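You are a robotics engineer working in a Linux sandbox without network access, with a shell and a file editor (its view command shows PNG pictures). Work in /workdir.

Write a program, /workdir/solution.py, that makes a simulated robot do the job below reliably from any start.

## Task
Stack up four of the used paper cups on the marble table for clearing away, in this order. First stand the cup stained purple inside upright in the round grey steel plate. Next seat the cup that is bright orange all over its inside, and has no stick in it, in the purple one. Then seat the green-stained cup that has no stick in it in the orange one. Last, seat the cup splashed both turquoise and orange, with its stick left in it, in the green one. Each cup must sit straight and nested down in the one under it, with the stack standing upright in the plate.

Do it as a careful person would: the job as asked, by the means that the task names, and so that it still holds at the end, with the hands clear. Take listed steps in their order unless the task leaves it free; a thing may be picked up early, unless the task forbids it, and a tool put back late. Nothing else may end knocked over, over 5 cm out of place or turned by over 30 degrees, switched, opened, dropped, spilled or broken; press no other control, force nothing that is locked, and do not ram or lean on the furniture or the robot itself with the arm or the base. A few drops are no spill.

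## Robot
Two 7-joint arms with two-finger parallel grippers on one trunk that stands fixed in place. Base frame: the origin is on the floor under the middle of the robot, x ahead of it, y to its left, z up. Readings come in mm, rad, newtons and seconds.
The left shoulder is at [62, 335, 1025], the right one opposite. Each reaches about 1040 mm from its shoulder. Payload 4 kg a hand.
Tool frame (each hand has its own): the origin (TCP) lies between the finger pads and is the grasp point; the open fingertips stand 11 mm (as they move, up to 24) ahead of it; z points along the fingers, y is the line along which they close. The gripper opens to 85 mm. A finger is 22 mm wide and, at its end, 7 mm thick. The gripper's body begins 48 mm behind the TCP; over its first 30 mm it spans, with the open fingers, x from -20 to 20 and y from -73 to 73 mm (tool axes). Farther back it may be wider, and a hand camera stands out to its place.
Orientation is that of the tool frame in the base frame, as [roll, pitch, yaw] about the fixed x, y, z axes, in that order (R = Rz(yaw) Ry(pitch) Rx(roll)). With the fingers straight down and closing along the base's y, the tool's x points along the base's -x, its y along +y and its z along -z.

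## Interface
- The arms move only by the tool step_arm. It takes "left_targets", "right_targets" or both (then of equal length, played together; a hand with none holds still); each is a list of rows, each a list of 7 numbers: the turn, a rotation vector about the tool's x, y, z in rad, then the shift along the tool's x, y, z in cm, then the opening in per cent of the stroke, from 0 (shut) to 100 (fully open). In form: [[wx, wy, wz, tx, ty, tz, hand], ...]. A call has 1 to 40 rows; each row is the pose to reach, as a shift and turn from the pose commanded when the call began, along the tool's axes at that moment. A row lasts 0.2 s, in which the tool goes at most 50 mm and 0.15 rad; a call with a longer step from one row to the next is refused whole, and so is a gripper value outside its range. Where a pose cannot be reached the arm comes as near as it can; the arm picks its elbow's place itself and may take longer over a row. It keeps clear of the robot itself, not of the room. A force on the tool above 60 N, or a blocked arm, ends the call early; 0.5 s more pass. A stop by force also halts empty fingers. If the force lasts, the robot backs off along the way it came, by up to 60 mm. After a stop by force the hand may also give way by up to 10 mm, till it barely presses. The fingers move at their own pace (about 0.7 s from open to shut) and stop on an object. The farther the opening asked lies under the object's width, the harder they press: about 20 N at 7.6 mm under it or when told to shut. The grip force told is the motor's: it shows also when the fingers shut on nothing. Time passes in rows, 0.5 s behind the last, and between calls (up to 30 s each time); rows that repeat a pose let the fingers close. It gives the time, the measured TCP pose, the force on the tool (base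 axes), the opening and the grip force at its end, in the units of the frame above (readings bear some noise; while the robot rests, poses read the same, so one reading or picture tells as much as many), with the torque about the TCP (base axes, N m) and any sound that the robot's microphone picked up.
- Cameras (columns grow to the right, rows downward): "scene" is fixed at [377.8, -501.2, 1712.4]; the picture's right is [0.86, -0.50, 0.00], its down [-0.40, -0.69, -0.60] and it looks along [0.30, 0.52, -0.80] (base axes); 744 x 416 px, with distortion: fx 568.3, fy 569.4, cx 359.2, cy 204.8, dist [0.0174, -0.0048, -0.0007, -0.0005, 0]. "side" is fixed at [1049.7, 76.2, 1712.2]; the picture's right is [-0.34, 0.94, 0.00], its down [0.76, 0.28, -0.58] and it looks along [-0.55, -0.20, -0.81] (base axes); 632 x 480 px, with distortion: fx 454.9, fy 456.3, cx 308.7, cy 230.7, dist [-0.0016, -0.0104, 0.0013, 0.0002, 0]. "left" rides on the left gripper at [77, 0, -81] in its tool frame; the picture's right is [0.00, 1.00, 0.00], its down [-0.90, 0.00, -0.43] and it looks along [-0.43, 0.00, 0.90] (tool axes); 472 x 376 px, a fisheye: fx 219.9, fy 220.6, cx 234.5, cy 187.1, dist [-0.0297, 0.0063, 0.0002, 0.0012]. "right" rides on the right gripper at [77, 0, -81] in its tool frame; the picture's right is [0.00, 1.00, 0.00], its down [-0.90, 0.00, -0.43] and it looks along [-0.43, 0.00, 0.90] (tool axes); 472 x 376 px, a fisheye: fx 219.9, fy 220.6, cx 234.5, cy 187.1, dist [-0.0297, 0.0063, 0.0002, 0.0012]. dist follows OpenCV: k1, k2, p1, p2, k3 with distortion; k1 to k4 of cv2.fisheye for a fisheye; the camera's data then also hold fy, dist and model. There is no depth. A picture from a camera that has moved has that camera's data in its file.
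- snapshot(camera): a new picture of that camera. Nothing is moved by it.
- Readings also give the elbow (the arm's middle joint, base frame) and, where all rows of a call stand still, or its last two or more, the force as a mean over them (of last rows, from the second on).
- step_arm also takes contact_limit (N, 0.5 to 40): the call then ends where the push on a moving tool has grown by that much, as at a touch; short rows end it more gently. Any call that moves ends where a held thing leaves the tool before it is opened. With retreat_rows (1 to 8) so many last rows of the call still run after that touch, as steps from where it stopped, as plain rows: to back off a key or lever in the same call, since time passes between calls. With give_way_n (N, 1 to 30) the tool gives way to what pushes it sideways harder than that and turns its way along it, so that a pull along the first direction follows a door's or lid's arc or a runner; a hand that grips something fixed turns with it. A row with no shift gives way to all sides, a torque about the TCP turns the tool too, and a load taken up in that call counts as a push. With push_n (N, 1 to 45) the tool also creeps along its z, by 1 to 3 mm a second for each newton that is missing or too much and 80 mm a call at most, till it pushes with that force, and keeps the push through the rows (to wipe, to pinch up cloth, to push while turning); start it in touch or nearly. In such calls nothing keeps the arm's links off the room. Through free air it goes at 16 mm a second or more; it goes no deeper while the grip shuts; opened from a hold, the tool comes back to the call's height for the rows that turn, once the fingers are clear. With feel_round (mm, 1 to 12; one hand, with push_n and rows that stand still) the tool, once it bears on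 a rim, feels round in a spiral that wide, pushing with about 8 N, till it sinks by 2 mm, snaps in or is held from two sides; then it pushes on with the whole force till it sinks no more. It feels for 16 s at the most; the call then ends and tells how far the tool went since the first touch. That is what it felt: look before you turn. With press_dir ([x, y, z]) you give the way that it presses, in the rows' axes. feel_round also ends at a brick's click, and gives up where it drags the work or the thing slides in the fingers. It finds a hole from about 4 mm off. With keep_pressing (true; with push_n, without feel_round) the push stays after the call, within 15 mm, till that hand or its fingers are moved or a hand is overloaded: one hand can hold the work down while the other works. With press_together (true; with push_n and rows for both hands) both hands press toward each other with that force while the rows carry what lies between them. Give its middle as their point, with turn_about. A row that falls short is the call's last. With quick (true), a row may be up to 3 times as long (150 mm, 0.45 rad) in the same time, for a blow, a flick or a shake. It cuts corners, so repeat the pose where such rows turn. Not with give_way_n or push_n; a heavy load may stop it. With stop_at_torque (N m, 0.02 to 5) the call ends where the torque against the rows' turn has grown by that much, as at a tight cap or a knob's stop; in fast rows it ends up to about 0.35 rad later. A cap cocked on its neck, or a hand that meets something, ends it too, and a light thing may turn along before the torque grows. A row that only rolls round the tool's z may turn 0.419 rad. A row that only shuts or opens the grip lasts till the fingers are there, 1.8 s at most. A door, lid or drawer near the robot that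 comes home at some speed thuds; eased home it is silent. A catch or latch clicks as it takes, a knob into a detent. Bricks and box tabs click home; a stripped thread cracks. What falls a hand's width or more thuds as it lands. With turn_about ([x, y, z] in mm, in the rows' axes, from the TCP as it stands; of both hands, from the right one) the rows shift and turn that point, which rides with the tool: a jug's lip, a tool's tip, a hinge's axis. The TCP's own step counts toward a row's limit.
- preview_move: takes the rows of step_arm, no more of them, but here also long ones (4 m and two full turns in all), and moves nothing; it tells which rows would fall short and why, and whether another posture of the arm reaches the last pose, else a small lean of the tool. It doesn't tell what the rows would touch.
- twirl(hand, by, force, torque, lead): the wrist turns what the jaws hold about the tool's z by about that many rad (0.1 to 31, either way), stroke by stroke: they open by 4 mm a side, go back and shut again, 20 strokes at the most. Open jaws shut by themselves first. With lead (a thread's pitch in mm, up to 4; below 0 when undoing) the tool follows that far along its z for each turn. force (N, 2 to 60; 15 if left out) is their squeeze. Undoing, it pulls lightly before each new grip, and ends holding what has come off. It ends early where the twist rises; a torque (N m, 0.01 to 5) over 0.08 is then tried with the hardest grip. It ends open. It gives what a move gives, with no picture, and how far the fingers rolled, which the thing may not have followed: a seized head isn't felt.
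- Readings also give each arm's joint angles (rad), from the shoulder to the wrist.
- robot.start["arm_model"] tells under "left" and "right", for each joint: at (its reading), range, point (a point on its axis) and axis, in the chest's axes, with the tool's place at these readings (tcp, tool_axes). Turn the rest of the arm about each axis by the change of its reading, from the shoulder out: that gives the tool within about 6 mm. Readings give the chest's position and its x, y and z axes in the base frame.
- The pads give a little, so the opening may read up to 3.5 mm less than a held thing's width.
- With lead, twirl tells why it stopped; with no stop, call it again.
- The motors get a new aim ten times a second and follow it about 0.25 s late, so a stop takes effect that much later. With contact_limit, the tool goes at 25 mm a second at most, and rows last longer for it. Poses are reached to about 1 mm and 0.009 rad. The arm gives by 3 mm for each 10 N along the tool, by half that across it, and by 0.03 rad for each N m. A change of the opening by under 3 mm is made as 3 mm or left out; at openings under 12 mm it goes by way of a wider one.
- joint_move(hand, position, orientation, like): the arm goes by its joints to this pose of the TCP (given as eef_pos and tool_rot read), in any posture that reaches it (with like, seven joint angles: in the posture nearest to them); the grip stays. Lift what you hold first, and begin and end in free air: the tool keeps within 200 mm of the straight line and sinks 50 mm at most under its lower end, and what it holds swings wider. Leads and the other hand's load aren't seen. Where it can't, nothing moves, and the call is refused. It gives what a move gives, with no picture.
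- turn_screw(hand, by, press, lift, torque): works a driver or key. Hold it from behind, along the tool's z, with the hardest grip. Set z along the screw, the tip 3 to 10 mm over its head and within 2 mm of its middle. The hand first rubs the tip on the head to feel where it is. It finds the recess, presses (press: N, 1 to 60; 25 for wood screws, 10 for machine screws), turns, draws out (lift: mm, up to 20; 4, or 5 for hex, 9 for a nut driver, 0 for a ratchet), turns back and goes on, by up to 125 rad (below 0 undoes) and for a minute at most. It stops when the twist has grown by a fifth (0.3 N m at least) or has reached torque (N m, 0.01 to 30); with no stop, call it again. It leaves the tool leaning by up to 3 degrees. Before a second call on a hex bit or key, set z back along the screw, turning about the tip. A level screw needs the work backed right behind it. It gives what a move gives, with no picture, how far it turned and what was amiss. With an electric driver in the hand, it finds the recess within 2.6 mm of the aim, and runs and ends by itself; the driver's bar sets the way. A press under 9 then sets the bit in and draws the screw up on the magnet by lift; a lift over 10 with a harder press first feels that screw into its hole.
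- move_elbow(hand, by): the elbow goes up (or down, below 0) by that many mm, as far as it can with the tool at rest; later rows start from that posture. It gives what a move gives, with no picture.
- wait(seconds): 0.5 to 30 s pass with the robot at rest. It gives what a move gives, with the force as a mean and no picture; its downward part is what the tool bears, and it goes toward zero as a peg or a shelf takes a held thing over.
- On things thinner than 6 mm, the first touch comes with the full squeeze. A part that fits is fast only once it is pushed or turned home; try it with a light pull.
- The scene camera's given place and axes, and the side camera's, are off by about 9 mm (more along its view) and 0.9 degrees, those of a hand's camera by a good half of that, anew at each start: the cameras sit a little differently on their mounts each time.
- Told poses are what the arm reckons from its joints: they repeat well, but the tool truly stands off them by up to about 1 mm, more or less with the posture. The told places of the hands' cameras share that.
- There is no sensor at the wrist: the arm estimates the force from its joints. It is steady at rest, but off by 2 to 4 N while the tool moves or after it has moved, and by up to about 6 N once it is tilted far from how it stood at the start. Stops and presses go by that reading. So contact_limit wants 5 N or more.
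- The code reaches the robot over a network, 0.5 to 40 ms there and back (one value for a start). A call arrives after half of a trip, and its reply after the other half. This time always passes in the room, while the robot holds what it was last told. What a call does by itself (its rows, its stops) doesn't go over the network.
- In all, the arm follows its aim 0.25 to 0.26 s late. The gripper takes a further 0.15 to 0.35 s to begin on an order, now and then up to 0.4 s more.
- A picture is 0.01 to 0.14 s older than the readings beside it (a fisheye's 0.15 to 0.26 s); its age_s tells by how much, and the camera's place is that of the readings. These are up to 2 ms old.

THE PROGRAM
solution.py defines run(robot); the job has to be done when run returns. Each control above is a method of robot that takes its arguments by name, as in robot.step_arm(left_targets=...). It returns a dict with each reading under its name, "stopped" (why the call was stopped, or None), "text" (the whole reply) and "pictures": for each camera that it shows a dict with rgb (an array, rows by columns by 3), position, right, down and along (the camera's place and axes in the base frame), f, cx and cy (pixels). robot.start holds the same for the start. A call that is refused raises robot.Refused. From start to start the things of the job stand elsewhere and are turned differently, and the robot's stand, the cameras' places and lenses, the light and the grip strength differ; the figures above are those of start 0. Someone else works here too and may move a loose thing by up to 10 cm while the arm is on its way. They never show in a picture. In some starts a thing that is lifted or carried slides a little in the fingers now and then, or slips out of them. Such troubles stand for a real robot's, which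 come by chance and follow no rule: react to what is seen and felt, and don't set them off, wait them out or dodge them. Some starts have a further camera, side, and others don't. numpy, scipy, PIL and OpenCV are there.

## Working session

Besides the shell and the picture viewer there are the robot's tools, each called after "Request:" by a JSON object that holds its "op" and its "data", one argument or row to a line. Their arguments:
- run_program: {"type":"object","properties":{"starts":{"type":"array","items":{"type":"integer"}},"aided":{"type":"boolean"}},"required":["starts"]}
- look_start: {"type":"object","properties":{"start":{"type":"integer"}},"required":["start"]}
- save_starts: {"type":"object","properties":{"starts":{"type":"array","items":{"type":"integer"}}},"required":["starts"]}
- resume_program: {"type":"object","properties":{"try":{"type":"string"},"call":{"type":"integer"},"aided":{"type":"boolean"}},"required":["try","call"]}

Start 0 reads:
time_s: 0.0
left_eef_pos: [453.1, 77.0, 1124.5]
left_tool_rot: [-3.141, 0.0, 3.141]
left_wrist_force: [0.0, 0.0, 0.0]
left_wrist_torque: [0.0, 0.0, 0.0]
left_opening: 85.3
left_grasp_force: 0.1
left_joint angles: [0.347, 0.4, -0.374, 1.131, 0.143, 1.634, 2.457]
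left_elbow: [214.3, 279.9, 1413.1]
right_eef_pos: [300.4, -227.5, 1228.6]
right_tool_rot: [-3.14, 0.0, 3.136]
right_wrist_force: [0.0, 0.0, 0.0]
right_wrist_torque: [0.0, 0.0, 0.0]
right_opening: 85.3
right_grasp_force: 0.1
right_joint angles: [1.484, -0.19, 0.827, 1.379, 0.15, 1.89, 2.519]
right_elbow: [60.9, -404.7, 1439.1]
chest position: [0.0, -0.0, 1024.9]
chest axes: [[1.0, -0.0002, 0.0], [0.0002, 1.0, 0.0], [0.0, 0.0, 1.0]]
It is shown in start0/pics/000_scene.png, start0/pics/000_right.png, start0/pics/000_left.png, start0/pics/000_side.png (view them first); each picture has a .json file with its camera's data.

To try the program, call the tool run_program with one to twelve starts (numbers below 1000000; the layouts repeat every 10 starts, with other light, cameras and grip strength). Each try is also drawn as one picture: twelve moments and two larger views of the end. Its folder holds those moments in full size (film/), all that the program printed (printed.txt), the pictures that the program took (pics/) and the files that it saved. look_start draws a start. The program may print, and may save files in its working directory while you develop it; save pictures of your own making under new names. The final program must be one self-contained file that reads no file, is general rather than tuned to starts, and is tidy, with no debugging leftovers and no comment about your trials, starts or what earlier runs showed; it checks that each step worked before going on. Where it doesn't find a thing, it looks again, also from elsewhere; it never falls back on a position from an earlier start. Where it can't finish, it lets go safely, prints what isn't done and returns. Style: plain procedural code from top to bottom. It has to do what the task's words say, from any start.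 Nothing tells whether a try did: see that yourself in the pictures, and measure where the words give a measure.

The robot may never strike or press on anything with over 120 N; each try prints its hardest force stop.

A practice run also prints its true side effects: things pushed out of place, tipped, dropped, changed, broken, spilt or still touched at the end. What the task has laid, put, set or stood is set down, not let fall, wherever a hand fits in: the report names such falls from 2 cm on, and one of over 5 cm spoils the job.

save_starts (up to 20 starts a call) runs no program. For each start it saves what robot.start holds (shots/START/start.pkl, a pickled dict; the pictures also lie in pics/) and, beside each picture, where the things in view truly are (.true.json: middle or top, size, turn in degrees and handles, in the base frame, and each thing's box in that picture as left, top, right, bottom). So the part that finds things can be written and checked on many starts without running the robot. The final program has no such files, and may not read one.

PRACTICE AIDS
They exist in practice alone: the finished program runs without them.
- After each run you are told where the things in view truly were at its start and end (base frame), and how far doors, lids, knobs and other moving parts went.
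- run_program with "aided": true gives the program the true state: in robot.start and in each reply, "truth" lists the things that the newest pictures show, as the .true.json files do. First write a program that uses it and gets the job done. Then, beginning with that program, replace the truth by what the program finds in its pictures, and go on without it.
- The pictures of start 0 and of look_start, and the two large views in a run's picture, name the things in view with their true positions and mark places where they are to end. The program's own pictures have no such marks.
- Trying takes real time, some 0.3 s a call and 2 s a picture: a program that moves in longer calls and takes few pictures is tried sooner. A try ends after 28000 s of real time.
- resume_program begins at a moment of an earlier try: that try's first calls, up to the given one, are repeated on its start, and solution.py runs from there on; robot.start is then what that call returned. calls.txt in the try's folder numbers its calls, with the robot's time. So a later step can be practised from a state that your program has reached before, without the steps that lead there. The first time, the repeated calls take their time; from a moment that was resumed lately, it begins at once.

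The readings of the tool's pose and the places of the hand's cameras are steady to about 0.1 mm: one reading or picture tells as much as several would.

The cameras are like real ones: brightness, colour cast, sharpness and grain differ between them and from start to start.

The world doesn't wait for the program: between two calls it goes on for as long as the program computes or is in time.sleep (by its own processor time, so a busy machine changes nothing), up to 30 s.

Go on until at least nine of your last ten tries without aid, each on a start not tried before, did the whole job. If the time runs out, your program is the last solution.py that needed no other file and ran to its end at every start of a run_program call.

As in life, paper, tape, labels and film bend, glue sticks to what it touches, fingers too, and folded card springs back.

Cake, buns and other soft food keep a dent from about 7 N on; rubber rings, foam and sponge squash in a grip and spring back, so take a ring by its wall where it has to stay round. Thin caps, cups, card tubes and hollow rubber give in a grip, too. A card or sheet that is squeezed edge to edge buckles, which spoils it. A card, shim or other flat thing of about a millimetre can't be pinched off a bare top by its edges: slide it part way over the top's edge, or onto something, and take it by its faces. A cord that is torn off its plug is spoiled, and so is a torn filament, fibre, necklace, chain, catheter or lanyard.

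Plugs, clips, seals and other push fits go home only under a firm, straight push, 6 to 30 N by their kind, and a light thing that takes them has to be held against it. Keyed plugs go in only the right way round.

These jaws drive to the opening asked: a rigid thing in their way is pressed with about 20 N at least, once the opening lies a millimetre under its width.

```bash
cd /workdir && ls -laR . | head -100 && cat start0/pics/*.json && nproc && free -g && python3 -c "import numpy, scipy, cv2, PIL, sys; print(sys.version, numpy.__version__, scipy.__version__, cv2.__version__, PIL.__version__)"
```

```text
.:
total 16
drwxr-xr-x  4 agent agent 4096 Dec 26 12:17 .
drwxr-xr-x 22 root  root  4096 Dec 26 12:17 ..
drwxr-xr-x  2 agent agent 4096 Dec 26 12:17 pics
drwxr-xr-x  3 agent agent 4096 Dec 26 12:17 start0

./pics:
total 8
drwxr-xr-x 2 agent agent 4096 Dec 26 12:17 .
drwxr-xr-x 4 agent agent 4096 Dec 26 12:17 ..

./start0:
total 12
drwxr-xr-x 3 agent agent 4096 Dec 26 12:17 .
drwxr-xr-x 4 agent agent 4096 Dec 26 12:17 ..
drwxr-xr-x 2 agent agent 4096 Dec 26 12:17 pics

./start0/pics:
total 1340
drwxr-xr-x 2 agent agent   4096 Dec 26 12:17 .
drwxr-xr-x 3 agent agent   4096 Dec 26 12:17 ..
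-rw-r--r-- 1 agent agent    268 Jan  1  1970 000_left.json
-rw-r--r-- 1 agent agent 285097 Jan  1  1970 000_left.png
-rw-r--r-- 1 agent agent    272 Jan  1  1970 000_right.json
-rw-r--r-- 1 agent agent 216670 Jan  1  1970 000_right.png
-rw-r--r-- 1 agent agent    277 Jan  1  1970 000_scene.json
-rw-r--r-- 1 agent agent 415031 Jan  1  1970 000_scene.png
-rw-r--r-- 1 agent agent    275 Jan  1  1970 000_side.json
-rw-r--r-- 1 agent agent 423568 Jan  1  1970 000_side.png
{"position": [376.3, 77.9, 1206.6], "right": [-0.0007, 1.0, 0.0004], "down": [0.9026, 0.0004, 0.4305], "along": [0.4305, 0.0006, -0.9026], "f": 219.9, "cx": 234.5, "cy": 187.1, "fy": 220.6, "dist": [-0.0297, 0.0063, 0.0002, 0.0012], "model": "fisheye", "age_s": 0.235}{"position": [222.8, -226.5, 1311.0], "right": [0.0044, 1.0, -0.0011], "down": [0.9021, -0.0035, 0.4316], "along": [0.4316, -0.0029, -0.9021], "f": 219.9, "cx": 234.5, "cy": 187.1, "fy": 220.6, "dist": [-0.0297, 0.0063, 0.0002, 0.0012], "model": "fisheye", "age_s": 0.233}{"position": [377.8, -501.2, 1712.4], "right": [0.8634, -0.5045, 0.0], "down": [-0.4027, -0.6892, -0.6024], "along": [0.3039, 0.5201, -0.7982], "f": 568.3, "cx": 359.2, "cy": 204.8, "fy": 569.4, "dist": [0.0174, -0.0048, -0.0007, -0.0005, 0], "model": "radial", "age_s": 0.079}{"position": [1049.7, 76.2, 1712.2], "right": [-0.3447, 0.9387, 0.0], "down": [0.7619, 0.2798, -0.5841], "along": [-0.5483, -0.2014, -0.8117], "f": 454.9, "cx": 308.7, "cy": 230.7, "fy": 456.3, "dist": [-0.0016, -0.0104, 0.0013, 0.0002, 0], "model": "radial", "age_s": 0.088}2
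               total        used        free      shared  buff/cache   available
Mem:               3           0           3           0           0           3
Swap:              0           0           0
3.13.15 (main, Aug  5 2026, 12:25:43) [GCC 15.3.0] 2.3.5 1.16.1 4.12.0 12.3.0
```

View /workdir/start0/pics/000_scene.png

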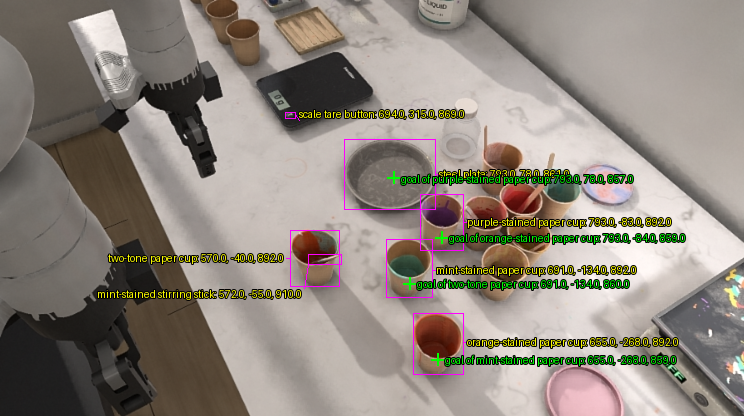

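View /workdir/start0/pics/000_side.png

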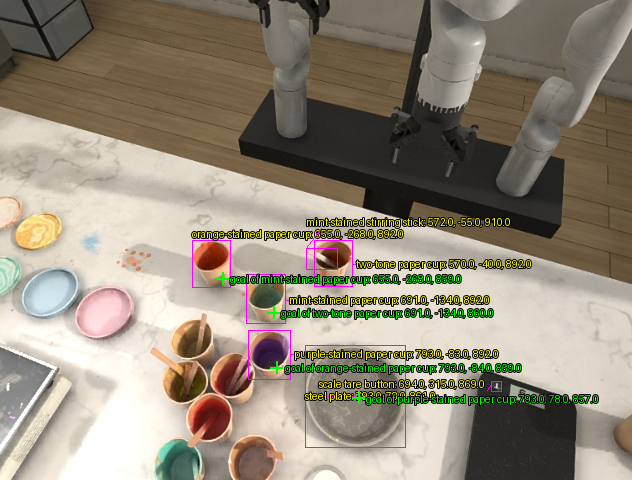

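View /workdir/start0/pics/000_left.png

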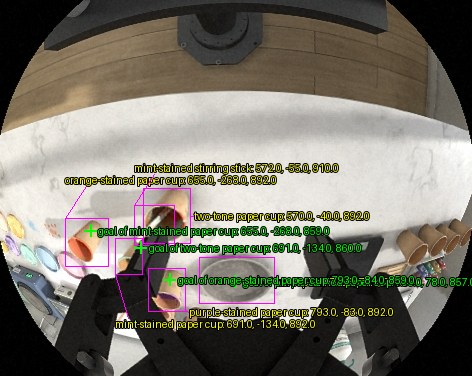

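View /workdir/start0/pics/000_right.png

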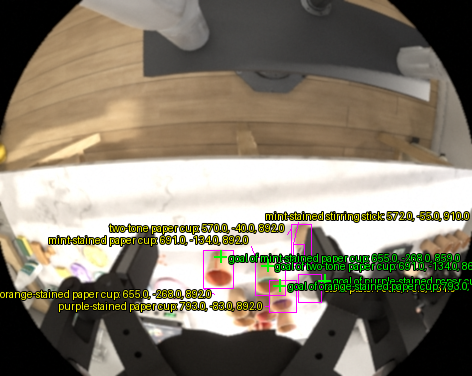

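Request:
{"op": "save_starts", "data": {
  "starts": [0,1,2,3,4,5,6,7,8,9,10,11,12,13,14,15,16,17,18,19]
}}

```text
shots/0: start.pkl, pics/000_scene.true.json, pics/000_right.true.json, pics/000_left.true.json, pics/000_side.true.json
shots/1: start.pkl, pics/000_scene.true.json, pics/000_right.true.json, pics/000_left.true.json, pics/000_side.true.json
shots/2: start.pkl, pics/000_scene.true.json, pics/000_right.true.json, pics/000_left.true.json, pics/000_side.true.json
shots/3: start.pkl, pics/000_scene.true.json, pics/000_right.true.json, pics/000_left.true.json, pics/000_side.true.json
shots/4: start.pkl, pics/000_scene.true.json, pics/000_right.true.json, pics/000_left.true.json, pics/000_side.true.json
shots/5: start.pkl, pics/000_scene.true.json, pics/000_right.true.json, pics/000_left.true.json, pics/000_side.true.json
shots/6: start.pkl, pics/000_scene.true.json, pics/000_right.true.json, pics/000_left.true.json, pics/000_side.true.json
shots/7: start.pkl, pics/000_scene.true.json, pics/000_right.true.json, pics/000_left.true.json, pics/000_side.true.json
shots/8: start.pkl, pics/000_scene.true.json, pics/000_right.true.json, pics/000_left.true.json, pics/000_side.true.json
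shots/9: start.pkl, pics/000_scene.true.json, pics/000_right.true.json, pics/000_left.true.json, pics/000_side.true.json
shots/10: start.pkl, pics/000_scene.true.json, pics/000_right.true.json, pics/000_left.true.json, pics/000_side.true.json
shots/11: start.pkl, pics/000_scene.true.json, pics/000_right.true.json, pics/000_left.true.json, pics/000_side.true.json
shots/12: start.pkl, pics/000_scene.true.json, pics/000_right.true.json, pics/000_left.true.json, pics/000_side.true.json
shots/13: start.pkl, pics/000_scene.true.json, pics/000_right.true.json, pics/000_left.true.json, pics/000_side.true.json
shots/14: start.pkl, pics/000_scene.true.json, pics/000_right.true.json, pics/000_left.true.json, pics/000_side.true.json
shots/15: start.pkl, pics/000_scene.true.json, pics/000_right.true.json, pics/000_left.true.json, pics/000_side.true.json
shots/16: start.pkl, pics/000_scene.true.json, pics/000_right.true.json, pics/000_left.true.json, pics/000_side.true.json
shots/17: start.pkl, pics/000_scene.true.json, pics/000_right.true.json, pics/000_left.true.json, pics/000_side.true.json
shots/18: start.pkl, pics/000_scene.true.json, pics/000_right.true.json, pics/000_left.true.json, pics/000_side.true.json
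shots/19: start.pkl, pics/000_scene.true.json, pics/000_right.true.json, pics/000_left.true.json, pics/000_side.true.json
```

```bash
cd /workdir && ls -R shots/0 && cat shots/0/pics/000_scene.true.json && python3 -c "
import pickle, numpy as np
s=pickle.load(open('shots/0/start.pkl','rb'))
def show(d,ind=0):
    for k,v in d.items():
        if isinstance(v,dict):
            print(' '*ind+k); show(v,ind+2)
        elif isinstance(v,np.ndarray) and v.size>20: print(' '*ind+k,v.shape,v.dtype)
        else: print(' '*ind+k,repr(v))
show(s)
"
```

```text
shots/0:
pics
start.pkl

shots/0/pics:
000_left.json
000_left.png
000_left.true.json
000_right.json
000_right.png
000_right.true.json
000_scene.json
000_scene.png
000_scene.true.json
000_side.json
000_side.png
000_side.true.json
{"time_s": 0.0, "things": [{"name": "purple-stained paper cup", "centre": [793.0, -83.0, 892.0], "size": [72.0, 73.0, 83.0], "yaw": -90.0, "tilt": 0, "foot_top_z": [850.0, 933.0], "box": [420, 194, 463, 250]}, {"name": "steel plate", "centre": [793.0, 78.0, 861.0], "size": [178.0, 178.0, 19.0], "yaw": -4.0, "tilt": 1, "foot_top_z": [849.0, 872.0], "box": [344, 139, 435, 209]}, {"name": "orange-stained paper cup", "centre": [655.0, -268.0, 892.0], "size": [73.0, 73.0, 83.0], "yaw": 133.0, "tilt": 0, "foot_top_z": [850.0, 933.0], "box": [413, 313, 463, 374]}, {"name": "cup purple", "top": [793.0, -84.0, 856.0], "size": [34.0, 34.0], "yaw": -90.0}, {"name": "mint-stained paper cup", "centre": [691.0, -134.0, 892.0], "size": [75.0, 75.0, 83.0], "yaw": 114.0, "tilt": 0, "foot_top_z": [850.0, 933.0], "box": [386, 239, 432, 297]}, {"name": "cup orange", "top": [655.0, -268.0, 856.0], "size": [34.0, 34.0], "yaw": 133.0}, {"name": "two-tone paper cup", "centre": [570.0, -40.0, 892.0], "size": [75.0, 74.0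, 83.0], "yaw": -90.0, "tilt": 0, "foot_top_z": [850.0, 933.0], "box": [290, 230, 339, 286]}, {"name": "cup front", "top": [691.0, -134.0, 857.0], "size": [34.0, 34.0], "yaw": 114.0}, {"name": "mint-stained stirring stick", "centre": [572.0, -55.0, 910.0], "size": [121.0, 10.0, 2.0], "yaw": -60.0, "tilt": 55, "foot_top_z": [860.0, 959.0], "box": [308, 254, 341, 264]}, {"name": "scale tare button", "centre": [694.0, 315.0, 869.0], "handles": [[694.0, 315.0, 871.0]], "moves": "slides", "axis": [0.0, 0.0, -1.0], "now": -0.0, "shut_open": [0.0, 2.0], "box": [285, 112, 295, 118]}]}stopped None
text 'time_s: 0.0\nleft_eef_pos: [453.1, 77.0, 1124.5]\nleft_tool_rot: [-3.141, 0.0, 3.141]\nleft_wrist_force: [0.0, 0.0, 0.0]\nleft_wrist_torque: [0.0, 0.0, 0.0]\nleft_opening: 85.3\nleft_grasp_force: 0.1\nleft_joint angles: [0.347, 0.4, -0.374, 1.131, 0.143, 1.634, 2.457]\nleft_elbow: [214.3, 279.9, 1413.1]\nright_eef_pos: [300.4, -227.5, 1228.6]\nright_tool_rot: [-3.14, 0.0, 3.136]\nright_wrist_force: [0.0, 0.0, 0.0]\nright_wrist_torque: [0.0, 0.0, 0.0]\nright_opening: 85.3\nright_grasp_force: 0.1\nright_joint angles: [1.484, -0.19, 0.827, 1.379, 0.15, 1.89, 2.519]\nright_elbow: [60.9, -404.7, 1439.1]\nchest position: [0.0, -0.0, 1024.9]\nchest axes: [[1.0, -0.0002, 0.0], [0.0002, 1.0, 0.0], [0.0, 0.0, 1.0]]'
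time_s 0.0
left_eef_pos [453.1, 77.0, 1124.5]
left_tool_rot [-3.141, 0.0, 3.141]
left_wrist_force [0.0, 0.0, 0.0]
left_wrist_torque [0.0, 0.0, 0.0]
left_opening 85.3
left_grasp_force 0.1
left_joint angles [0.347, 0.4, -0.374, 1.131, 0.143, 1.634, 2.457]
left_elbow [214.3, 279.9, 1413.1]
right_eef_pos [300.4, -227.5, 1228.6]
right_tool_rot [-3.14, 0.0, 3.136]
right_wrist_force [0.0, 0.0, 0.0]
right_wrist_torque [0.0, 0.0, 0.0]
right_opening 85.3
right_grasp_force 0.1
right_joint angles [1.484, -0.19, 0.827, 1.379, 0.15, 1.89, 2.519]
right_elbow [60.9, -404.7, 1439.1]
chest position [0.0, -0.0, 1024.9]
chest axes [[1.0, -0.0002, 0.0], [0.0002, 1.0, 0.0], [0.0, 0.0, 1.0]]
pictures
  scene
    position array([ 377.8, -501.2, 1712.4])
    right array([ 0.8634, -0.5045,  0.    ])
    down array([-0.4027, -0.6892, -0.6024])
    along array([ 0.3039,  0.5201, -0.7982])
    f 568.3
    cx 359.2
    cy 204.8
    fy 569.4
    dist array([ 0.0174, -0.0048, -0.0007, -0.0005,  0.    ])
    model 'radial'
    age_s 0.079
    rgb (416, 744, 3) uint8
  right
    position array([ 222.8, -226.5, 1311. ])
    right array([ 0.0044,  1.    , -0.0011])
    down array([ 0.9021, -0.0035,  0.4316])
    along array([ 0.4316, -0.0029, -0.9021])
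    f 219.9
    cx 234.5
    cy 187.1
    fy 220.6
    dist array([-0.0297,  0.0063,  0.0002,  0.0012])
    model 'fisheye'
    age_s 0.233
    rgb (376, 472, 3) uint8
  left
    position array([ 376.3,   77.9, 1206.6])
    right array([-7.e-04,  1.e+00,  4.e-04])
    down array([9.026e-01, 4.000e-04, 4.305e-01])
    along array([ 4.305e-01,  6.000e-04, -9.026e-01])
    f 219.9
    cx 234.5
    cy 187.1
    fy 220.6
    dist array([-0.0297,  0.0063,  0.0002,  0.0012])
    model 'fisheye'
    age_s 0.235
    rgb (376, 472, 3) uint8
  side
    position array([1049.7,   76.2, 1712.2])
    right array([-0.3447,  0.9387,  0.    ])
    down array([ 0.7619,  0.2798, -0.5841])
    along array([-0.5483, -0.2014, -0.8117])
    f 454.9
    cx 308.7
    cy 230.7
    fy 456.3
    dist array([-0.0016, -0.0104,  0.0013,  0.0002,  0.    ])
    model 'radial'
    age_s 0.088
    rgb (480, 632, 3) uint8
arm_model
  left
    at [0.3468, 0.40055, -0.37333, 1.13115, 0.14224, 1.6345, 2.45707]
    range [[-3.05433, 3.05433], [-2.19911, 2.19911], [-3.05433, 3.05433], [0.03491, 2.53073], [-3.05433, 3.05433], [-2.04204, 2.04204], [-3.05433, 3.05433]]
    point [[60.0, 330.0, -128.4], [61.8, 335.1, 0.0], [141.1, 313.2, 193.7], [214.3, 280.4, 388.4], [371.5, 144.2, 402.5], [453.3, 77.3, 409.2], [453.1, 77.1, 241.8]]
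    axis [[0.0, 0.0, -1.0], [0.3398, 0.9405, 0.0], [0.3667, -0.1325, 0.9208], [0.6323, 0.7616, -0.1422], [0.7736, -0.6305, 0.0634], [0.6318, 0.7752, -0.0007], [-0.0006, -0.0004, -1.0]]
    slides [False, False, False, False, False, False, False]
    tcp [453.0, 77.0, 99.7]
    tool_axes [[-1.0, -0.0007, 0.0006], [-0.0007, 1.0, -0.0004], [-0.0006, -0.0004, -1.0]]
  right
    at [1.48388, -0.19024, 0.82816, 1.37881, 0.1494, 1.88949, 2.51921]
    range [[-3.05433, 3.05433], [-2.19911, 2.19911], [-3.05433, 3.05433], [0.03491, 2.53073], [-3.05433, 3.05433], [-2.04204, 2.04204], [-3.05433, 3.05433]]
    point [[60.0, -330.0, -128.4], [65.4, -330.5, 0.0], [68.3, -370.7, 206.6], [60.9, -405.3, 414.1], [218.3, -285.6, 480.2], [300.2, -227.1, 513.3], [300.2, -227.3, 345.8]]
    axis [[0.0, 0.0, 1.0], [-0.9962, 0.0869, 0.0], [0.0164, 0.1884, -0.982], [-0.6108, 0.7794, 0.1393], [-0.7739, -0.5506, -0.3129], [-0.5792, 0.8152, -0.002], [-0.0007, 0.0019, 1.0]]
    slides [False, False, False, False, False, False, False]
    tcp [300.3, -227.6, 203.8]
    tool_axes [[-1.0, 0.0046, -0.0008], [0.0046, 1.0, -0.0019], [0.0007, -0.0019, -1.0]]
```

```bash
cd /workdir && python3 -c "
import pickle, json, numpy as np
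for i in range(20):
    s=pickle.load(open(f'shots/{i}/start.pkl','rb'))
    print('== ',i, list(s['pictures']), s['left_eef_pos'], s['right_eef_pos'], s['chest position'], s['chest axes'][0])
    for c in ('scene','side'):
        if c in s['pictures']:
            p=s['pictures'][c]; print('   ',c,p['position'],p['along'],p['f'],p['rgb'].shape)
    seen={}
    for c in s['pictures']:
        for t in json.load(open(f'shots/{i}/pics/000_{c}.true.json'))['things']:
            seen.setdefault(t['name'],(t,[]))[1].append(c)
    for n,(t,cs) in seen.items():
        if 'centre' in t: print('      ',n,t['centre'],t.get('size'),t.get('yaw'),t.get('tilt'),t.get('foot_top_z'),cs)
"
```

```text
==  0 ['scene', 'right', 'left', 'side'] [453.1, 77.0, 1124.5] [300.4, -227.5, 1228.6] [0.0, -0.0, 1024.9] [1.0, -0.0002, 0.0]
    scene [ 377.8 -501.2 1712.4] [ 0.3039  0.5201 -0.7982] 568.3 (416, 744, 3)
    side [1049.7   76.2 1712.2] [-0.5483 -0.2014 -0.8117] 454.9 (480, 632, 3)
       purple-stained paper cup [793.0, -83.0, 892.0] [72.0, 73.0, 83.0] -90.0 0 [850.0, 933.0] ['scene', 'right', 'left', 'side']
       steel plate [793.0, 78.0, 861.0] [178.0, 178.0, 19.0] -4.0 1 [849.0, 872.0] ['scene', 'right', 'left', 'side']
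       orange-stained paper cup [655.0, -268.0, 892.0] [73.0, 73.0, 83.0] 133.0 0 [850.0, 933.0] ['scene', 'right', 'left', 'side']
       mint-stained paper cup [691.0, -134.0, 892.0] [75.0, 75.0, 83.0] 114.0 0 [850.0, 933.0] ['scene', 'right', 'left', 'side']
       two-tone paper cup [570.0, -40.0, 892.0] [75.0, 74.0, 83.0] -90.0 0 [850.0, 933.0] ['scene', 'right', 'left', 'side']
       mint-stained stirring stick [572.0, -55.0, 910.0] [121.0, 10.0, 2.0] -60.0 55 [860.0, 959.0] ['scene', 'right', 'left', 'side']
       scale tare button [694.0, 315.0, 869.0] None None None None ['scene', 'right', 'left', 'side']
==  1 ['scene', 'right', 'left', 'side'] [422.4, 181.5, 1124.2] [339.8, -160.9, 1179.2] [-0.1, 0.1, 1024.8] [1.0, -0.0002, 0.0]
    scene [ 548.  -576.5 1543.9] [-0.0266  0.7424 -0.6694] 548.8 (416, 744, 3)
    side [ 807.8  668.9 1544.4] [-0.2779 -0.7289 -0.6257] 518.0 (480, 632, 3)
       purple-stained paper cup [743.0, 17.0, 892.0] [72.0, 73.0, 83.0] -90.0 0 [850.0, 933.0] ['scene', 'right', 'left', 'side']
       steel plate [698.0, 211.0, 860.0] [178.0, 178.0, 19.0] -24.0 0 [850.0, 869.0] ['scene', 'right', 'left', 'side']
       orange-stained paper cup [543.0, -146.0, 892.0] [73.0, 73.0, 83.0] 88.0 0 [850.0, 933.0] ['scene', 'right', 'left', 'side']
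       mint-stained paper cup [625.0, -35.0, 892.0] [75.0, 75.0, 83.0] -160.0 0 [850.0, 933.0] ['scene', 'right', 'left', 'side']
       two-tone paper cup [520.0, 60.0, 892.0] [75.0, 74.0, 83.0] -90.0 0 [850.0, 933.0] ['scene', 'right', 'left', 'side']
       mint-stained stirring stick [522.0, 45.0, 910.0] [121.0, 10.0, 2.0] -60.0 55 [860.0, 959.0] ['scene', 'right', 'left', 'side']
       scale tare button [644.0, 415.0, 869.0] None None None None ['scene', 'right', 'left', 'side']
==  2 ['scene', 'right', 'left', 'side'] [355.5, 123.5, 1148.3] [333.3, -174.9, 1210.6] [0.0, -0.1, 1024.8] [1.0, -0.0002, 0.0]
    scene [ 798.2 -260.7 1708. ] [-0.428   0.3419 -0.8366] 503.8 (416, 744, 3)
    side [ 753.   592.5 1629.2] [-0.3297 -0.615  -0.7163] 527.3 (480, 632, 3)
       purple-stained paper cup [693.0, 17.0, 892.0] [72.0, 73.0, 83.0] -90.0 0 [850.0, 933.0] ['scene', 'right', 'left', 'side']
       steel plate [552.0, 270.0, 860.0] [178.0, 178.0, 19.0] -9.0 0 [850.0, 869.0] ['scene', 'right', 'left', 'side']
       orange-stained paper cup [516.0, -130.0, 892.0] [73.0, 73.0, 83.0] 51.0 0 [850.0, 933.0] ['scene', 'right', 'left', 'side']
       mint-stained paper cup [595.0, -16.0, 892.0] [75.0, 75.0, 83.0] -90.0 0 [850.0, 933.0] ['scene', 'right', 'left', 'side']
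       two-tone paper cup [470.0, 60.0, 892.0] [75.0, 74.0, 83.0] -90.0 0 [850.0, 933.0] ['scene', 'right', 'left', 'side']
       mint-stained stirring stick [472.0, 45.0, 910.0] [121.0, 10.0, 2.0] -60.0 55 [860.0, 959.0] ['scene', 'right', 'left', 'side']
==  3 ['scene', 'right', 'left', 'side'] [361.5, 103.1, 1147.4] [323.3, -192.7, 1220.8] [-0.1, 0.1, 1024.9] [1.0, -0.0002, 0.0]
    scene [ 583.4 -693.8 1458.9] [-0.0936  0.8096 -0.5795] 473.7 (416, 744, 3)
    side [ 753.1  712.  1459.7] [-0.318  -0.7907 -0.5232] 536.9 (480, 632, 3)
       purple-stained paper cup [743.0, 17.0, 892.0] [72.0, 73.0, 83.0] -90.0 0 [850.0, 933.0] ['scene', 'right', 'left', 'side']
       steel plate [528.0, 226.0, 860.0] [178.0, 178.0, 19.0] 157.0 0 [850.0, 869.0] ['scene', 'right', 'left', 'side']
       orange-stained paper cup [587.0, -245.0, 892.0] [73.0, 73.0, 83.0] 164.0 0 [850.0, 933.0] ['scene', 'right', 'left', 'side']
       mint-stained paper cup [623.0, -47.0, 892.0] [75.0, 75.0, 83.0] -1.0 0 [850.0, 933.0] ['scene', 'right', 'left', 'side']
       two-tone paper cup [520.0, 60.0, 892.0] [75.0, 74.0, 83.0] -90.0 0 [850.0, 933.0] ['scene', 'right', 'left', 'side']
       mint-stained stirring stick [522.0, 45.0, 910.0] [121.0, 10.0, 2.0] -60.0 55 [860.0, 959.0] ['scene', 'right', 'left', 'side']
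==  4 ['scene', 'right', 'left', 'side'] [438.8, 139.1, 1124.4] [310.1, -213.3, 1219.7] [0.0, -0.0, 1024.8] [1.0, -0.0002, 0.0]
    scene [ 767.3 -492.7 1661. ] [-0.313   0.4903 -0.8134] 538.6 (416, 744, 3)
    side [ 707.1  379.2 1661.2] [-0.1821 -0.5787 -0.7949] 502.1 (480, 632, 3)
       purple-stained paper cup [743.0, -83.0, 892.0] [72.0, 73.0, 83.0] -90.0 0 [850.0, 933.0] ['scene', 'right', 'left', 'side']
       steel plate [712.0, 78.0, 860.0] [178.0, 178.0, 19.0] -92.0 0 [850.0, 869.0] ['scene', 'right', 'left', 'side']
       orange-stained paper cup [568.0, -264.0, 892.0] [73.0, 73.0, 83.0] 13.0 0 [850.0, 933.0] ['scene', 'right', 'left', 'side']
       mint-stained paper cup [644.0, -116.0, 892.0] [75.0, 75.0, 83.0] -90.0 0 [850.0, 933.0] ['scene', 'right', 'left', 'side']
       two-tone paper cup [520.0, -40.0, 892.0] [75.0, 74.0, 83.0] -90.0 0 [850.0, 933.0] ['scene', 'right', 'left', 'side']
       mint-stained stirring stick [522.0, -55.0, 910.0] [121.0, 10.0, 2.0] -60.0 55 [860.0, 959.0] ['scene', 'right', 'left', 'side']
       scale tare button [644.0, 315.0, 869.0] None None None None ['scene', 'right', 'left', 'side']
==  5 ['scene', 'right', 'left', 'side'] [357.5, 115.3, 1204.0] [315.7, -203.8, 1210.0] [-0.1, 0.1, 1024.8] [1.0, -0.0002, 0.0]
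    scene [ 754.4  510.9 1582.4] [-0.274  -0.6593 -0.7002] 431.2 (416, 744, 3)
    side [ 958.7 -410.6 1582.5] [-0.5515  0.4597 -0.6961] 574.8 (480, 632, 3)
       purple-stained paper cup [743.0, -33.0, 892.0] [72.0, 73.0, 83.0] -90.0 0 [850.0, 933.0] ['scene', 'right', 'left', 'side']
       steel plate [687.0, 136.0, 860.0] [178.0, 178.0, 19.0] -86.0 0 [850.0, 869.0] ['scene', 'right', 'left', 'side']
       orange-stained paper cup [592.0, -229.0, 892.0] [73.0, 73.0, 83.0] -87.0 0 [850.0, 933.0] ['scene', 'right', 'left', 'side']
       mint-stained paper cup [634.0, -87.0, 892.0] [75.0, 75.0, 83.0] -124.0 0 [850.0, 933.0] ['scene', 'right', 'left', 'side']
       two-tone paper cup [520.0, 10.0, 892.0] [75.0, 74.0, 83.0] -90.0 0 [850.0, 933.0] ['scene', 'right', 'left', 'side']
       mint-stained stirring stick [522.0, -5.0, 910.0] [121.0, 10.0, 2.0] -60.0 55 [860.0, 959.0] ['scene', 'right', 'left', 'side']
==  6 ['scene', 'right', 'left', 'side'] [358.9, 111.8, 1157.6] [417.8, -192.0, 1152.1] [-0.1, 0.1, 1024.8] [1.0, -0.0002, 0.0]
    scene [1016.4  527.7 1453.2] [-0.5409 -0.65   -0.5338] 466.0 (416, 744, 3)
    side [ 887.3 -530.9 1584.5] [-0.363   0.585  -0.7252] 561.3 (480, 632, 3)
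       purple-stained paper cup [793.0, -33.0, 892.0] [72.0, 73.0, 83.0] -90.0 0 [850.0, 933.0] ['scene', 'right', 'left', 'side']
       steel plate [710.0, 173.0, 860.0] [178.0, 178.0, 19.0] 163.0 0 [850.0, 869.0] ['scene', 'right', 'left', 'side']
       orange-stained paper cup [627.0, -263.0, 892.0] [73.0, 73.0, 83.0] -146.0 0 [850.0, 933.0] ['scene', 'right', 'left', 'side']
       mint-stained paper cup [635.0, -106.0, 892.0] [75.0, 75.0, 83.0] -54.0 0 [850.0, 933.0] ['scene', 'right', 'left', 'side']
       two-tone paper cup [570.0, 10.0, 892.0] [75.0, 74.0, 83.0] -90.0 0 [850.0, 933.0] ['scene', 'right', 'left', 'side']
       mint-stained stirring stick [572.0, -5.0, 910.0] [121.0, 10.0, 2.0] -60.0 55 [860.0, 959.0] ['scene', 'right', 'left', 'side']
==  7 ['scene', 'right', 'left', 'side'] [440.1, 132.8, 1124.2] [396.0, -233.3, 1180.1] [0.0, -0.0, 1024.9] [1.0, -0.0002, 0.0]
    scene [ 689.  -449.8 1695.7] [-0.1752  0.5105 -0.8418] 512.2 (416, 744, 3)
    side [ 831.7  954.3 1739.8] [-0.1803 -0.7735 -0.6075] 659.1 (480, 632, 3)
       purple-stained paper cup [743.0, -33.0, 892.0] [72.0, 73.0, 83.0] -90.0 0 [850.0, 933.0] ['scene', 'right', 'left', 'side']
       steel plate [726.0, 197.0, 860.0] [178.0, 178.0, 19.0] -124.0 0 [850.0, 869.0] ['scene', 'right', 'left', 'side']
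       orange-stained paper cup [668.0, -191.0, 892.0] [73.0, 73.0, 83.0] 102.0 0 [850.0, 933.0] ['scene', 'right', 'left', 'side']
       mint-stained paper cup [625.0, -44.0, 892.0] [75.0, 75.0, 83.0] -61.0 0 [850.0, 933.0] ['scene', 'right', 'left', 'side']
       two-tone paper cup [520.0, 10.0, 892.0] [75.0, 74.0, 83.0] -90.0 0 [850.0, 933.0] ['scene', 'right', 'left', 'side']
       mint-stained stirring stick [522.0, -5.0, 910.0] [121.0, 10.0, 2.0] -60.0 55 [860.0, 959.0] ['scene', 'right', 'left', 'side']
       scale tare button [644.0, 365.0, 869.0] None None None None ['scene', 'right', 'left', 'side']
==  8 ['scene', 'right', 'left', 'side'] [351.0, 135.4, 1164.0] [351.3, -134.9, 1204.7] [0.1, -0.1, 1024.7] [1.0, -0.0002, 0.0]
    scene [ 924.9  670.5 1453.4] [-0.4045 -0.7342 -0.5453] 445.4 (416, 744, 3)
    side [ 538.3 -571.8 1520.6] [ 0.0245  0.7526 -0.658 ] 584.0 (480, 632, 3)
       purple-stained paper cup [793.0, 17.0, 892.0] [72.0, 73.0, 83.0] -90.0 0 [850.0, 933.0] ['scene', 'right', 'left', 'side']
       steel plate [738.0, 233.0, 860.0] [178.0, 178.0, 19.0] 69.0 0 [850.0, 869.0] ['scene', 'right', 'left', 'side']
       orange-stained paper cup [652.0, -163.0, 892.0] [73.0, 73.0, 83.0] -50.0 0 [850.0, 933.0] ['scene', 'right', 'left', 'side']
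       mint-stained paper cup [695.0, -16.0, 892.0] [75.0, 75.0, 83.0] -90.0 0 [850.0, 933.0] ['scene', 'right', 'left', 'side']
       two-tone paper cup [570.0, 60.0, 892.0] [75.0, 74.0, 83.0] -90.0 0 [850.0, 933.0] ['scene', 'right', 'left', 'side']
       mint-stained stirring stick [572.0, 45.0, 910.0] [121.0, 10.0, 2.0] -60.0 55 [860.0, 959.0] ['scene', 'right', 'left', 'side']
==  9 ['scene', 'right', 'left', 'side'] [352.5, 130.4, 1208.7] [421.8, -182.8, 1149.1] [-0.1, -0.1, 1025.0] [1.0, -0.0002, 0.0]
    scene [ 695.   644.4 1651.8] [-0.1296 -0.6706 -0.7304] 400.2 (416, 744, 3)
    side [ 807.2 -628.  1537.1] [-0.3044  0.7141 -0.6304] 579.7 (480, 632, 3)
       purple-stained paper cup [793.0, 17.0, 892.0] [72.0, 73.0, 83.0] -90.0 0 [850.0, 933.0] ['scene', 'right', 'left', 'side']
       steel plate [778.0, 236.0, 860.0] [178.0, 178.0, 19.0] -151.0 0 [850.0, 869.0] ['scene', 'right', 'left', 'side']
       orange-stained paper cup [595.0, -217.0, 892.0] [73.0, 73.0, 83.0] -123.0 0 [850.0, 933.0] ['scene', 'right', 'left', 'side']
       mint-stained paper cup [675.0, 7.0, 892.0] [75.0, 75.0, 83.0] -154.0 0 [850.0, 933.0] ['scene', 'right', 'left', 'side']
       two-tone paper cup [570.0, 60.0, 892.0] [75.0, 74.0, 83.0] -90.0 0 [850.0, 933.0] ['scene', 'right', 'left', 'side']
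       mint-stained stirring stick [572.0, 45.0, 910.0] [121.0, 10.0, 2.0] -60.0 55 [860.0, 959.0] ['scene', 'right', 'left', 'side']
==  10 ['scene', 'right', 'left', 'side'] [443.9, 119.0, 1124.3] [397.3, -231.2, 1174.9] [-0.1, -0.1, 1024.7] [1.0, -0.0002, 0.0]
    scene [ 769.2  489.3 1551.1] [-0.2126 -0.7045 -0.6771] 418.6 (416, 744, 3)
    side [ 784.9 -904.1 1778. ] [-0.1598  0.7051 -0.6909] 659.1 (480, 632, 3)
       purple-stained paper cup [793.0, -83.0, 892.0] [72.0, 73.0, 83.0] -90.0 0 [850.0, 933.0] ['scene', 'right', 'left', 'side']
       steel plate [793.0, 78.0, 861.0] [178.0, 178.0, 19.0] -4.0 1 [849.0, 872.0] ['scene', 'right', 'left', 'side']
       orange-stained paper cup [655.0, -268.0, 892.0] [73.0, 73.0, 83.0] 133.0 0 [850.0, 933.0] ['scene', 'right', 'left', 'side']
       mint-stained paper cup [691.0, -134.0, 892.0] [75.0, 75.0, 83.0] 114.0 0 [850.0, 933.0] ['scene', 'right', 'left', 'side']
       two-tone paper cup [570.0, -40.0, 892.0] [75.0, 74.0, 83.0] -90.0 0 [850.0, 933.0] ['scene', 'right', 'left', 'side']
       mint-stained stirring stick [572.0, -55.0, 910.0] [121.0, 10.0, 2.0] -60.0 55 [860.0, 959.0] ['scene', 'right', 'left', 'side']
       scale tare button [694.0, 315.0, 869.0] None None None None ['scene', 'right', 'left', 'side']
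==  11 ['scene', 'right', 'left', 'side'] [439.7, 136.5, 1124.4] [423.7, -180.1, 1124.0] [0.1, 0.0, 1024.8] [1.0, -0.0002, 0.0]
    scene [ 820.4 -378.3 1677.3] [-0.3386  0.4924 -0.8018] 568.3 (416, 744, 3)
    side [ 786.2  976.9 1746.9] [-0.1614 -0.7761 -0.6095] 659.1 (480, 632, 3)
       purple-stained paper cup [743.0, 17.0, 892.0] [72.0, 73.0, 83.0] -90.0 0 [850.0, 933.0] ['scene', 'right', 'left', 'side']
       steel plate [698.0, 211.0, 860.0] [178.0, 178.0, 19.0] -24.0 0 [850.0, 869.0] ['scene', 'right', 'left', 'side']
       orange-stained paper cup [543.0, -146.0, 892.0] [73.0, 73.0, 83.0] 88.0 0 [850.0, 933.0] ['scene', 'right', 'left', 'side']
       mint-stained paper cup [625.0, -35.0, 892.0] [75.0, 75.0, 83.0] -160.0 0 [850.0, 933.0] ['scene', 'right', 'left', 'side']
       two-tone paper cup [520.0, 60.0, 892.0] [75.0, 74.0, 83.0] -90.0 0 [850.0, 933.0] ['scene', 'right', 'left', 'side']
       mint-stained stirring stick [522.0, 45.0, 910.0] [121.0, 10.0, 2.0] -60.0 55 [860.0, 959.0] ['scene', 'right', 'left', 'side']
       cream-stained stirring stick [759.0, -115.0, 903.0] [111.0, 10.0, 2.0] 179.0 53 [858.0, 949.0] ['scene', 'right', 'left', 'side']
       cream-stained paper cup [771.0, -120.0, 892.0] [74.0, 77.0, 83.0] -90.0 0 [850.0, 933.0] ['scene', 'right', 'left', 'side']
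       scale tare button [644.0, 415.0, 869.0] None None None None ['scene', 'right', 'left', 'side']
       marbled stirring stick [791.0, -24.0, 906.0] [119.0, 10.0, 2.0] 157.0 56 [856.0, 956.0] ['scene', 'right', 'left', 'side']
==  12 ['scene', 'right', 'left', 'side'] [424.3, 178.3, 1123.5] [347.6, -144.9, 1208.6] [-0.0, 0.1, 1024.8] [1.0, 0.0, 0.0]
    scene [ 515.2 -576.7 1490.1] [-0.072   0.7806 -0.6209] 513.3 (416, 744, 3)
    side [ 719.6  674.1 1562. ] [-0.2879 -0.7036 -0.6496] 518.9 (480, 632, 3)
       purple-stained paper cup [693.0, 17.0, 892.0] [72.0, 73.0, 83.0] -90.0 0 [850.0, 933.0] ['scene', 'right', 'left', 'side']
       steel plate [552.0, 270.0, 860.0] [178.0, 178.0, 19.0] -9.0 0 [850.0, 869.0] ['scene', 'right', 'left', 'side']
       orange-stained paper cup [516.0, -130.0, 892.0] [73.0, 73.0, 83.0] 51.0 0 [850.0, 933.0] ['scene', 'right', 'left', 'side']
       mint-stained paper cup [595.0, -16.0, 892.0] [75.0, 75.0, 83.0] -90.0 0 [850.0, 933.0] ['scene', 'right', 'left', 'side']
       two-tone paper cup [470.0, 60.0, 892.0] [75.0, 74.0, 83.0] -90.0 0 [850.0, 933.0] ['scene', 'right', 'left', 'side']
       mint-stained stirring stick [472.0, 45.0, 910.0] [121.0, 10.0, 2.0] -60.0 55 [860.0, 959.0] ['scene', 'right', 'left', 'side']
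       scale tare button [594.0, 415.0, 869.0] None None None None ['scene', 'right', 'left', 'side']
       marbled stirring stick [741.0, -24.0, 906.0] [119.0, 10.0, 2.0] 157.0 56 [856.0, 956.0] ['scene', 'right', 'left', 'side']
       white-tipped stirring stick [754.0, -16.0, 896.0] [94.0, 10.0, 2.0] 142.0 55 [856.0, 935.0] ['scene', 'right', 'left', 'side']
==  13 ['scene', 'right', 'left', 'side'] [430.7, 160.5, 1124.2] [406.0, -216.1, 1149.1] [0.1, 0.1, 1024.8] [1.0, -0.0002, 0.0]
    scene [1035.   505.9 1500.5] [-0.6398 -0.5444 -0.5425] 546.3 (416, 744, 3)
    side [ 509.7 -671.6 1499.5] [ 0.0037  0.7847 -0.6199] 553.7 (480, 632, 3)
       purple-stained paper cup [743.0, 17.0, 892.0] [72.0, 73.0, 83.0] -90.0 0 [850.0, 933.0] ['scene', 'right', 'left', 'side']
       steel plate [528.0, 226.0, 860.0] [178.0, 178.0, 19.0] 157.0 0 [850.0, 869.0] ['scene', 'right', 'left', 'side']
       orange-stained paper cup [587.0, -245.0, 892.0] [73.0, 73.0, 83.0] 164.0 0 [850.0, 933.0] ['scene', 'right', 'left', 'side']
       mint-stained paper cup [623.0, -47.0, 892.0] [75.0, 75.0, 83.0] -1.0 0 [850.0, 933.0] ['scene', 'right', 'left', 'side']
       two-tone paper cup [520.0, 60.0, 892.0] [75.0, 74.0, 83.0] -90.0 0 [850.0, 933.0] ['scene', 'right', 'left', 'side']
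       mint-stained stirring stick [522.0, 45.0, 910.0] [121.0, 10.0, 2.0] -60.0 55 [860.0, 959.0] ['scene', 'right', 'left', 'side']
       scale tare button [644.0, 415.0, 869.0] None None None None ['scene', 'right', 'left', 'side']
       cream-stained stirring stick [759.0, -115.0, 903.0] [111.0, 10.0, 2.0] 179.0 53 [858.0, 949.0] ['scene', 'right', 'left', 'side']
==  14 ['scene', 'right', 'left', 'side'] [372.0, 56.8, 1151.4] [375.7, -264.7, 1168.0] [-0.1, 0.0, 1024.9] [1.0, -0.0002, 0.0]
    scene [1029.9 -146.9 1656.5] [-0.584   0.0778 -0.808 ] 487.6 (416, 744, 3)
    side [ 423.4  537.  1499.9] [ 0.2677 -0.7571 -0.596 ] 529.0 (480, 632, 3)
       purple-stained paper cup [743.0, -83.0, 892.0] [72.0, 73.0, 83.0] -90.0 0 [850.0, 933.0] ['scene', 'right', 'left', 'side']
       steel plate [712.0, 78.0, 860.0] [178.0, 178.0, 19.0] -92.0 0 [850.0, 869.0] ['scene', 'right', 'left', 'side']
       orange-stained paper cup [568.0, -264.0, 892.0] [73.0, 73.0, 83.0] 13.0 0 [850.0, 933.0] ['scene', 'right', 'left', 'side']
       mint-stained paper cup [644.0, -116.0, 892.0] [75.0, 75.0, 83.0] -90.0 0 [850.0, 933.0] ['scene', 'right', 'left', 'side']
       two-tone paper cup [520.0, -40.0, 892.0] [75.0, 74.0, 83.0] -90.0 0 [850.0, 933.0] ['scene', 'right', 'left', 'side']
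       mint-stained stirring stick [522.0, -55.0, 910.0] [121.0, 10.0, 2.0] -60.0 55 [860.0, 959.0] ['scene', 'right', 'left', 'side']
==  15 ['scene', 'right', 'left', 'side'] [358.8, 112.8, 1170.5] [400.0, -227.3, 1124.3] [-0.0, 0.0, 1025.0] [1.0, -0.0002, 0.0]
    scene [1024.2 -152.4 1651.5] [-0.595   0.1479 -0.79  ] 514.9 (416, 744, 3)
    side [ 740.6  595.5 1475.7] [-0.2548 -0.7715 -0.583 ] 503.7 (480, 632, 3)
       purple-stained paper cup [743.0, -33.0, 892.0] [72.0, 73.0, 83.0] -90.0 0 [850.0, 933.0] ['scene', 'right', 'left', 'side']
       steel plate [687.0, 136.0, 860.0] [178.0, 178.0, 19.0] -86.0 0 [850.0, 869.0] ['scene', 'right', 'left', 'side']
       orange-stained paper cup [592.0, -229.0, 892.0] [73.0, 73.0, 83.0] -87.0 0 [850.0, 933.0] ['scene', 'right', 'left', 'side']
       mint-stained paper cup [634.0, -87.0, 892.0] [75.0, 75.0, 83.0] -124.0 0 [850.0, 933.0] ['scene', 'right', 'left', 'side']
       two-tone paper cup [520.0, 10.0, 892.0] [75.0, 74.0, 83.0] -90.0 0 [850.0, 933.0] ['scene', 'right', 'left', 'side']
       mint-stained stirring stick [522.0, -5.0, 910.0] [121.0, 10.0, 2.0] -60.0 55 [860.0, 959.0] ['scene', 'right', 'left', 'side']
       cream-stained stirring stick [759.0, -165.0, 903.0] [111.0, 10.0, 2.0] 179.0 53 [858.0, 949.0] ['scene', 'right', 'left', 'side']
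       cream-stained paper cup [771.0, -170.0, 892.0] [74.0, 77.0, 83.0] -90.0 0 [850.0, 933.0] ['scene', 'right', 'left', 'side']
==  16 ['scene', 'right', 'left', 'side'] [365.0, 88.0, 1159.3] [379.5, -259.3, 1186.4] [0.1, 0.2, 1024.8] [1.0, -0.0002, 0.0]
    scene [ 923.6 -376.9 1684.4] [-0.441   0.3754 -0.8152] 495.3 (416, 744, 3)
    side [ 957.9  744.7 1832.7] [-0.3255 -0.6436 -0.6927] 659.1 (480, 632, 3)
       purple-stained paper cup [793.0, -33.0, 892.0] [72.0, 73.0, 83.0] -90.0 0 [850.0, 933.0] ['scene', 'right', 'left', 'side']
       steel plate [710.0, 173.0, 860.0] [178.0, 178.0, 19.0] 163.0 0 [850.0, 869.0] ['scene', 'right', 'left', 'side']
       orange-stained paper cup [627.0, -263.0, 892.0] [73.0, 73.0, 83.0] -146.0 0 [850.0, 933.0] ['scene', 'right', 'left', 'side']
       mint-stained paper cup [635.0, -106.0, 892.0] [75.0, 75.0, 83.0] -54.0 0 [850.0, 933.0] ['scene', 'right', 'left', 'side']
       two-tone paper cup [570.0, 10.0, 892.0] [75.0, 74.0, 83.0] -90.0 0 [850.0, 933.0] ['scene', 'right', 'left', 'side']
       mint-stained stirring stick [572.0, -5.0, 910.0] [121.0, 10.0, 2.0] -60.0 55 [860.0, 959.0] ['scene', 'right', 'left', 'side']
==  17 ['scene', 'right', 'left', 'side'] [443.3, 122.0, 1123.9] [326.1, -186.7, 1226.6] [-0.2, -0.0, 1024.8] [1.0, -0.0002, 0.0]
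    scene [ 877.8 -364.6 1714.2] [-0.3822  0.3773 -0.8435] 536.4 (416, 744, 3)
    side [ 964.1  646.5 1993.2] [-0.3226 -0.5269 -0.7864] 659.1 (480, 632, 3)
       purple-stained paper cup [743.0, -33.0, 892.0] [72.0, 73.0, 83.0] -90.0 0 [850.0, 933.0] ['scene', 'right', 'left', 'side']
       steel plate [726.0, 197.0, 860.0] [178.0, 178.0, 19.0] -124.0 0 [850.0, 869.0] ['scene', 'right', 'left', 'side']
       orange-stained paper cup [668.0, -191.0, 892.0] [73.0, 73.0, 83.0] 102.0 0 [850.0, 933.0] ['scene', 'right', 'left', 'side']
       mint-stained paper cup [625.0, -44.0, 892.0] [75.0, 75.0, 83.0] -61.0 0 [850.0, 933.0] ['scene', 'right', 'left', 'side']
       two-tone paper cup [520.0, 10.0, 892.0] [75.0, 74.0, 83.0] -90.0 0 [850.0, 933.0] ['scene', 'right', 'left', 'side']
       mint-stained stirring stick [522.0, -5.0, 910.0] [121.0, 10.0, 2.0] -60.0 55 [860.0, 959.0] ['scene', 'right', 'left', 'side']
       scale tare button [644.0, 365.0, 869.0] None None None None ['scene', 'right', 'left', 'side']
==  18 ['scene', 'right', 'left', 'side'] [431.0, 161.1, 1125.2] [342.1, -157.2, 1173.5] [-0.1, -0.1, 1024.7] [1.0, 0.0, 0.0]
    scene [1099.5   38.4 1676.2] [-5.980e-01 -8.000e-04 -8.015e-01] 467.9 (416, 744, 3)
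    side [ 625.5  568.6 1676.4] [-0.0289 -0.6136 -0.7891] 472.4 (480, 632, 3)
       purple-stained paper cup [793.0, 17.0, 892.0] [72.0, 73.0, 83.0] -90.0 0 [850.0, 933.0] ['scene', 'right', 'left', 'side']
       steel plate [738.0, 233.0, 860.0] [178.0, 178.0, 19.0] 69.0 0 [850.0, 869.0] ['scene', 'right', 'left', 'side']
       orange-stained paper cup [652.0, -163.0, 892.0] [73.0, 73.0, 83.0] -50.0 0 [850.0, 933.0] ['scene', 'right', 'left', 'side']
       mint-stained paper cup [695.0, -16.0, 892.0] [75.0, 75.0, 83.0] -90.0 0 [850.0, 933.0] ['scene', 'right', 'left', 'side']
       two-tone paper cup [570.0, 60.0, 892.0] [75.0, 74.0, 83.0] -90.0 0 [850.0, 933.0] ['scene', 'right', 'left', 'side']
       mint-stained stirring stick [572.0, 45.0, 910.0] [121.0, 10.0, 2.0] -60.0 55 [860.0, 959.0] ['scene', 'right', 'left', 'side']
       scale tare button [694.0, 415.0, 869.0] None None None None ['scene', 'right', 'left', 'side']
==  19 ['scene', 'right', 'left', 'side'] [438.4, 139.1, 1124.3] [403.6, -220.1, 1154.5] [0.0, -0.2, 1024.8] [1.0, -0.0002, 0.0]
    scene [ 748.1 -457.8 1728. ] [-0.1939  0.5075 -0.8396] 524.8 (416, 744, 3)
    side [1037.   354.  1728.7] [-0.5026 -0.3604 -0.7858] 490.0 (480, 632, 3)
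       purple-stained paper cup [793.0, 17.0, 892.0] [72.0, 73.0, 83.0] -90.0 0 [850.0, 933.0] ['scene', 'right', 'left', 'side']
       steel plate [778.0, 236.0, 860.0] [178.0, 178.0, 19.0] -151.0 0 [850.0, 869.0] ['scene', 'right', 'left', 'side']
       orange-stained paper cup [595.0, -217.0, 892.0] [73.0, 73.0, 83.0] -123.0 0 [850.0, 933.0] ['scene', 'right', 'left', 'side']
       mint-stained paper cup [675.0, 7.0, 892.0] [75.0, 75.0, 83.0] -154.0 0 [850.0, 933.0] ['scene', 'right', 'left', 'side']
       two-tone paper cup [570.0, 60.0, 892.0] [75.0, 74.0, 83.0] -90.0 0 [850.0, 933.0] ['scene', 'right', 'left', 'side']
       mint-stained stirring stick [572.0, 45.0, 910.0] [121.0, 10.0, 2.0] -60.0 55 [860.0, 959.0] ['scene', 'right', 'left', 'side']
```

```bash
cd /workdir && mkdir -p view && python3 -c "
import pickle, numpy as np, cv2
ims=[]
for i in range(20):
    s=pickle.load(open(f'shots/{i}/start.pkl','rb'))
    im=s['pictures']['scene']['rgb'][:,:,::-1].copy()
    cv2.putText(im,str(i),(5,25),0,0.9,(0,0,255),2)
    ims.append(cv2.resize(im,(744,416)))
for k in range(0,20,6):
    sub=ims[k:k+6]
    while len(sub)<6: sub.append(np.zeros_like(ims[0]))
    cv2.imwrite(f'view/scene{k}.png',np.vstack([np.hstack(sub[j:j+2]) for j in (0,2,4)]))
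"
```

```text
(no output)
```

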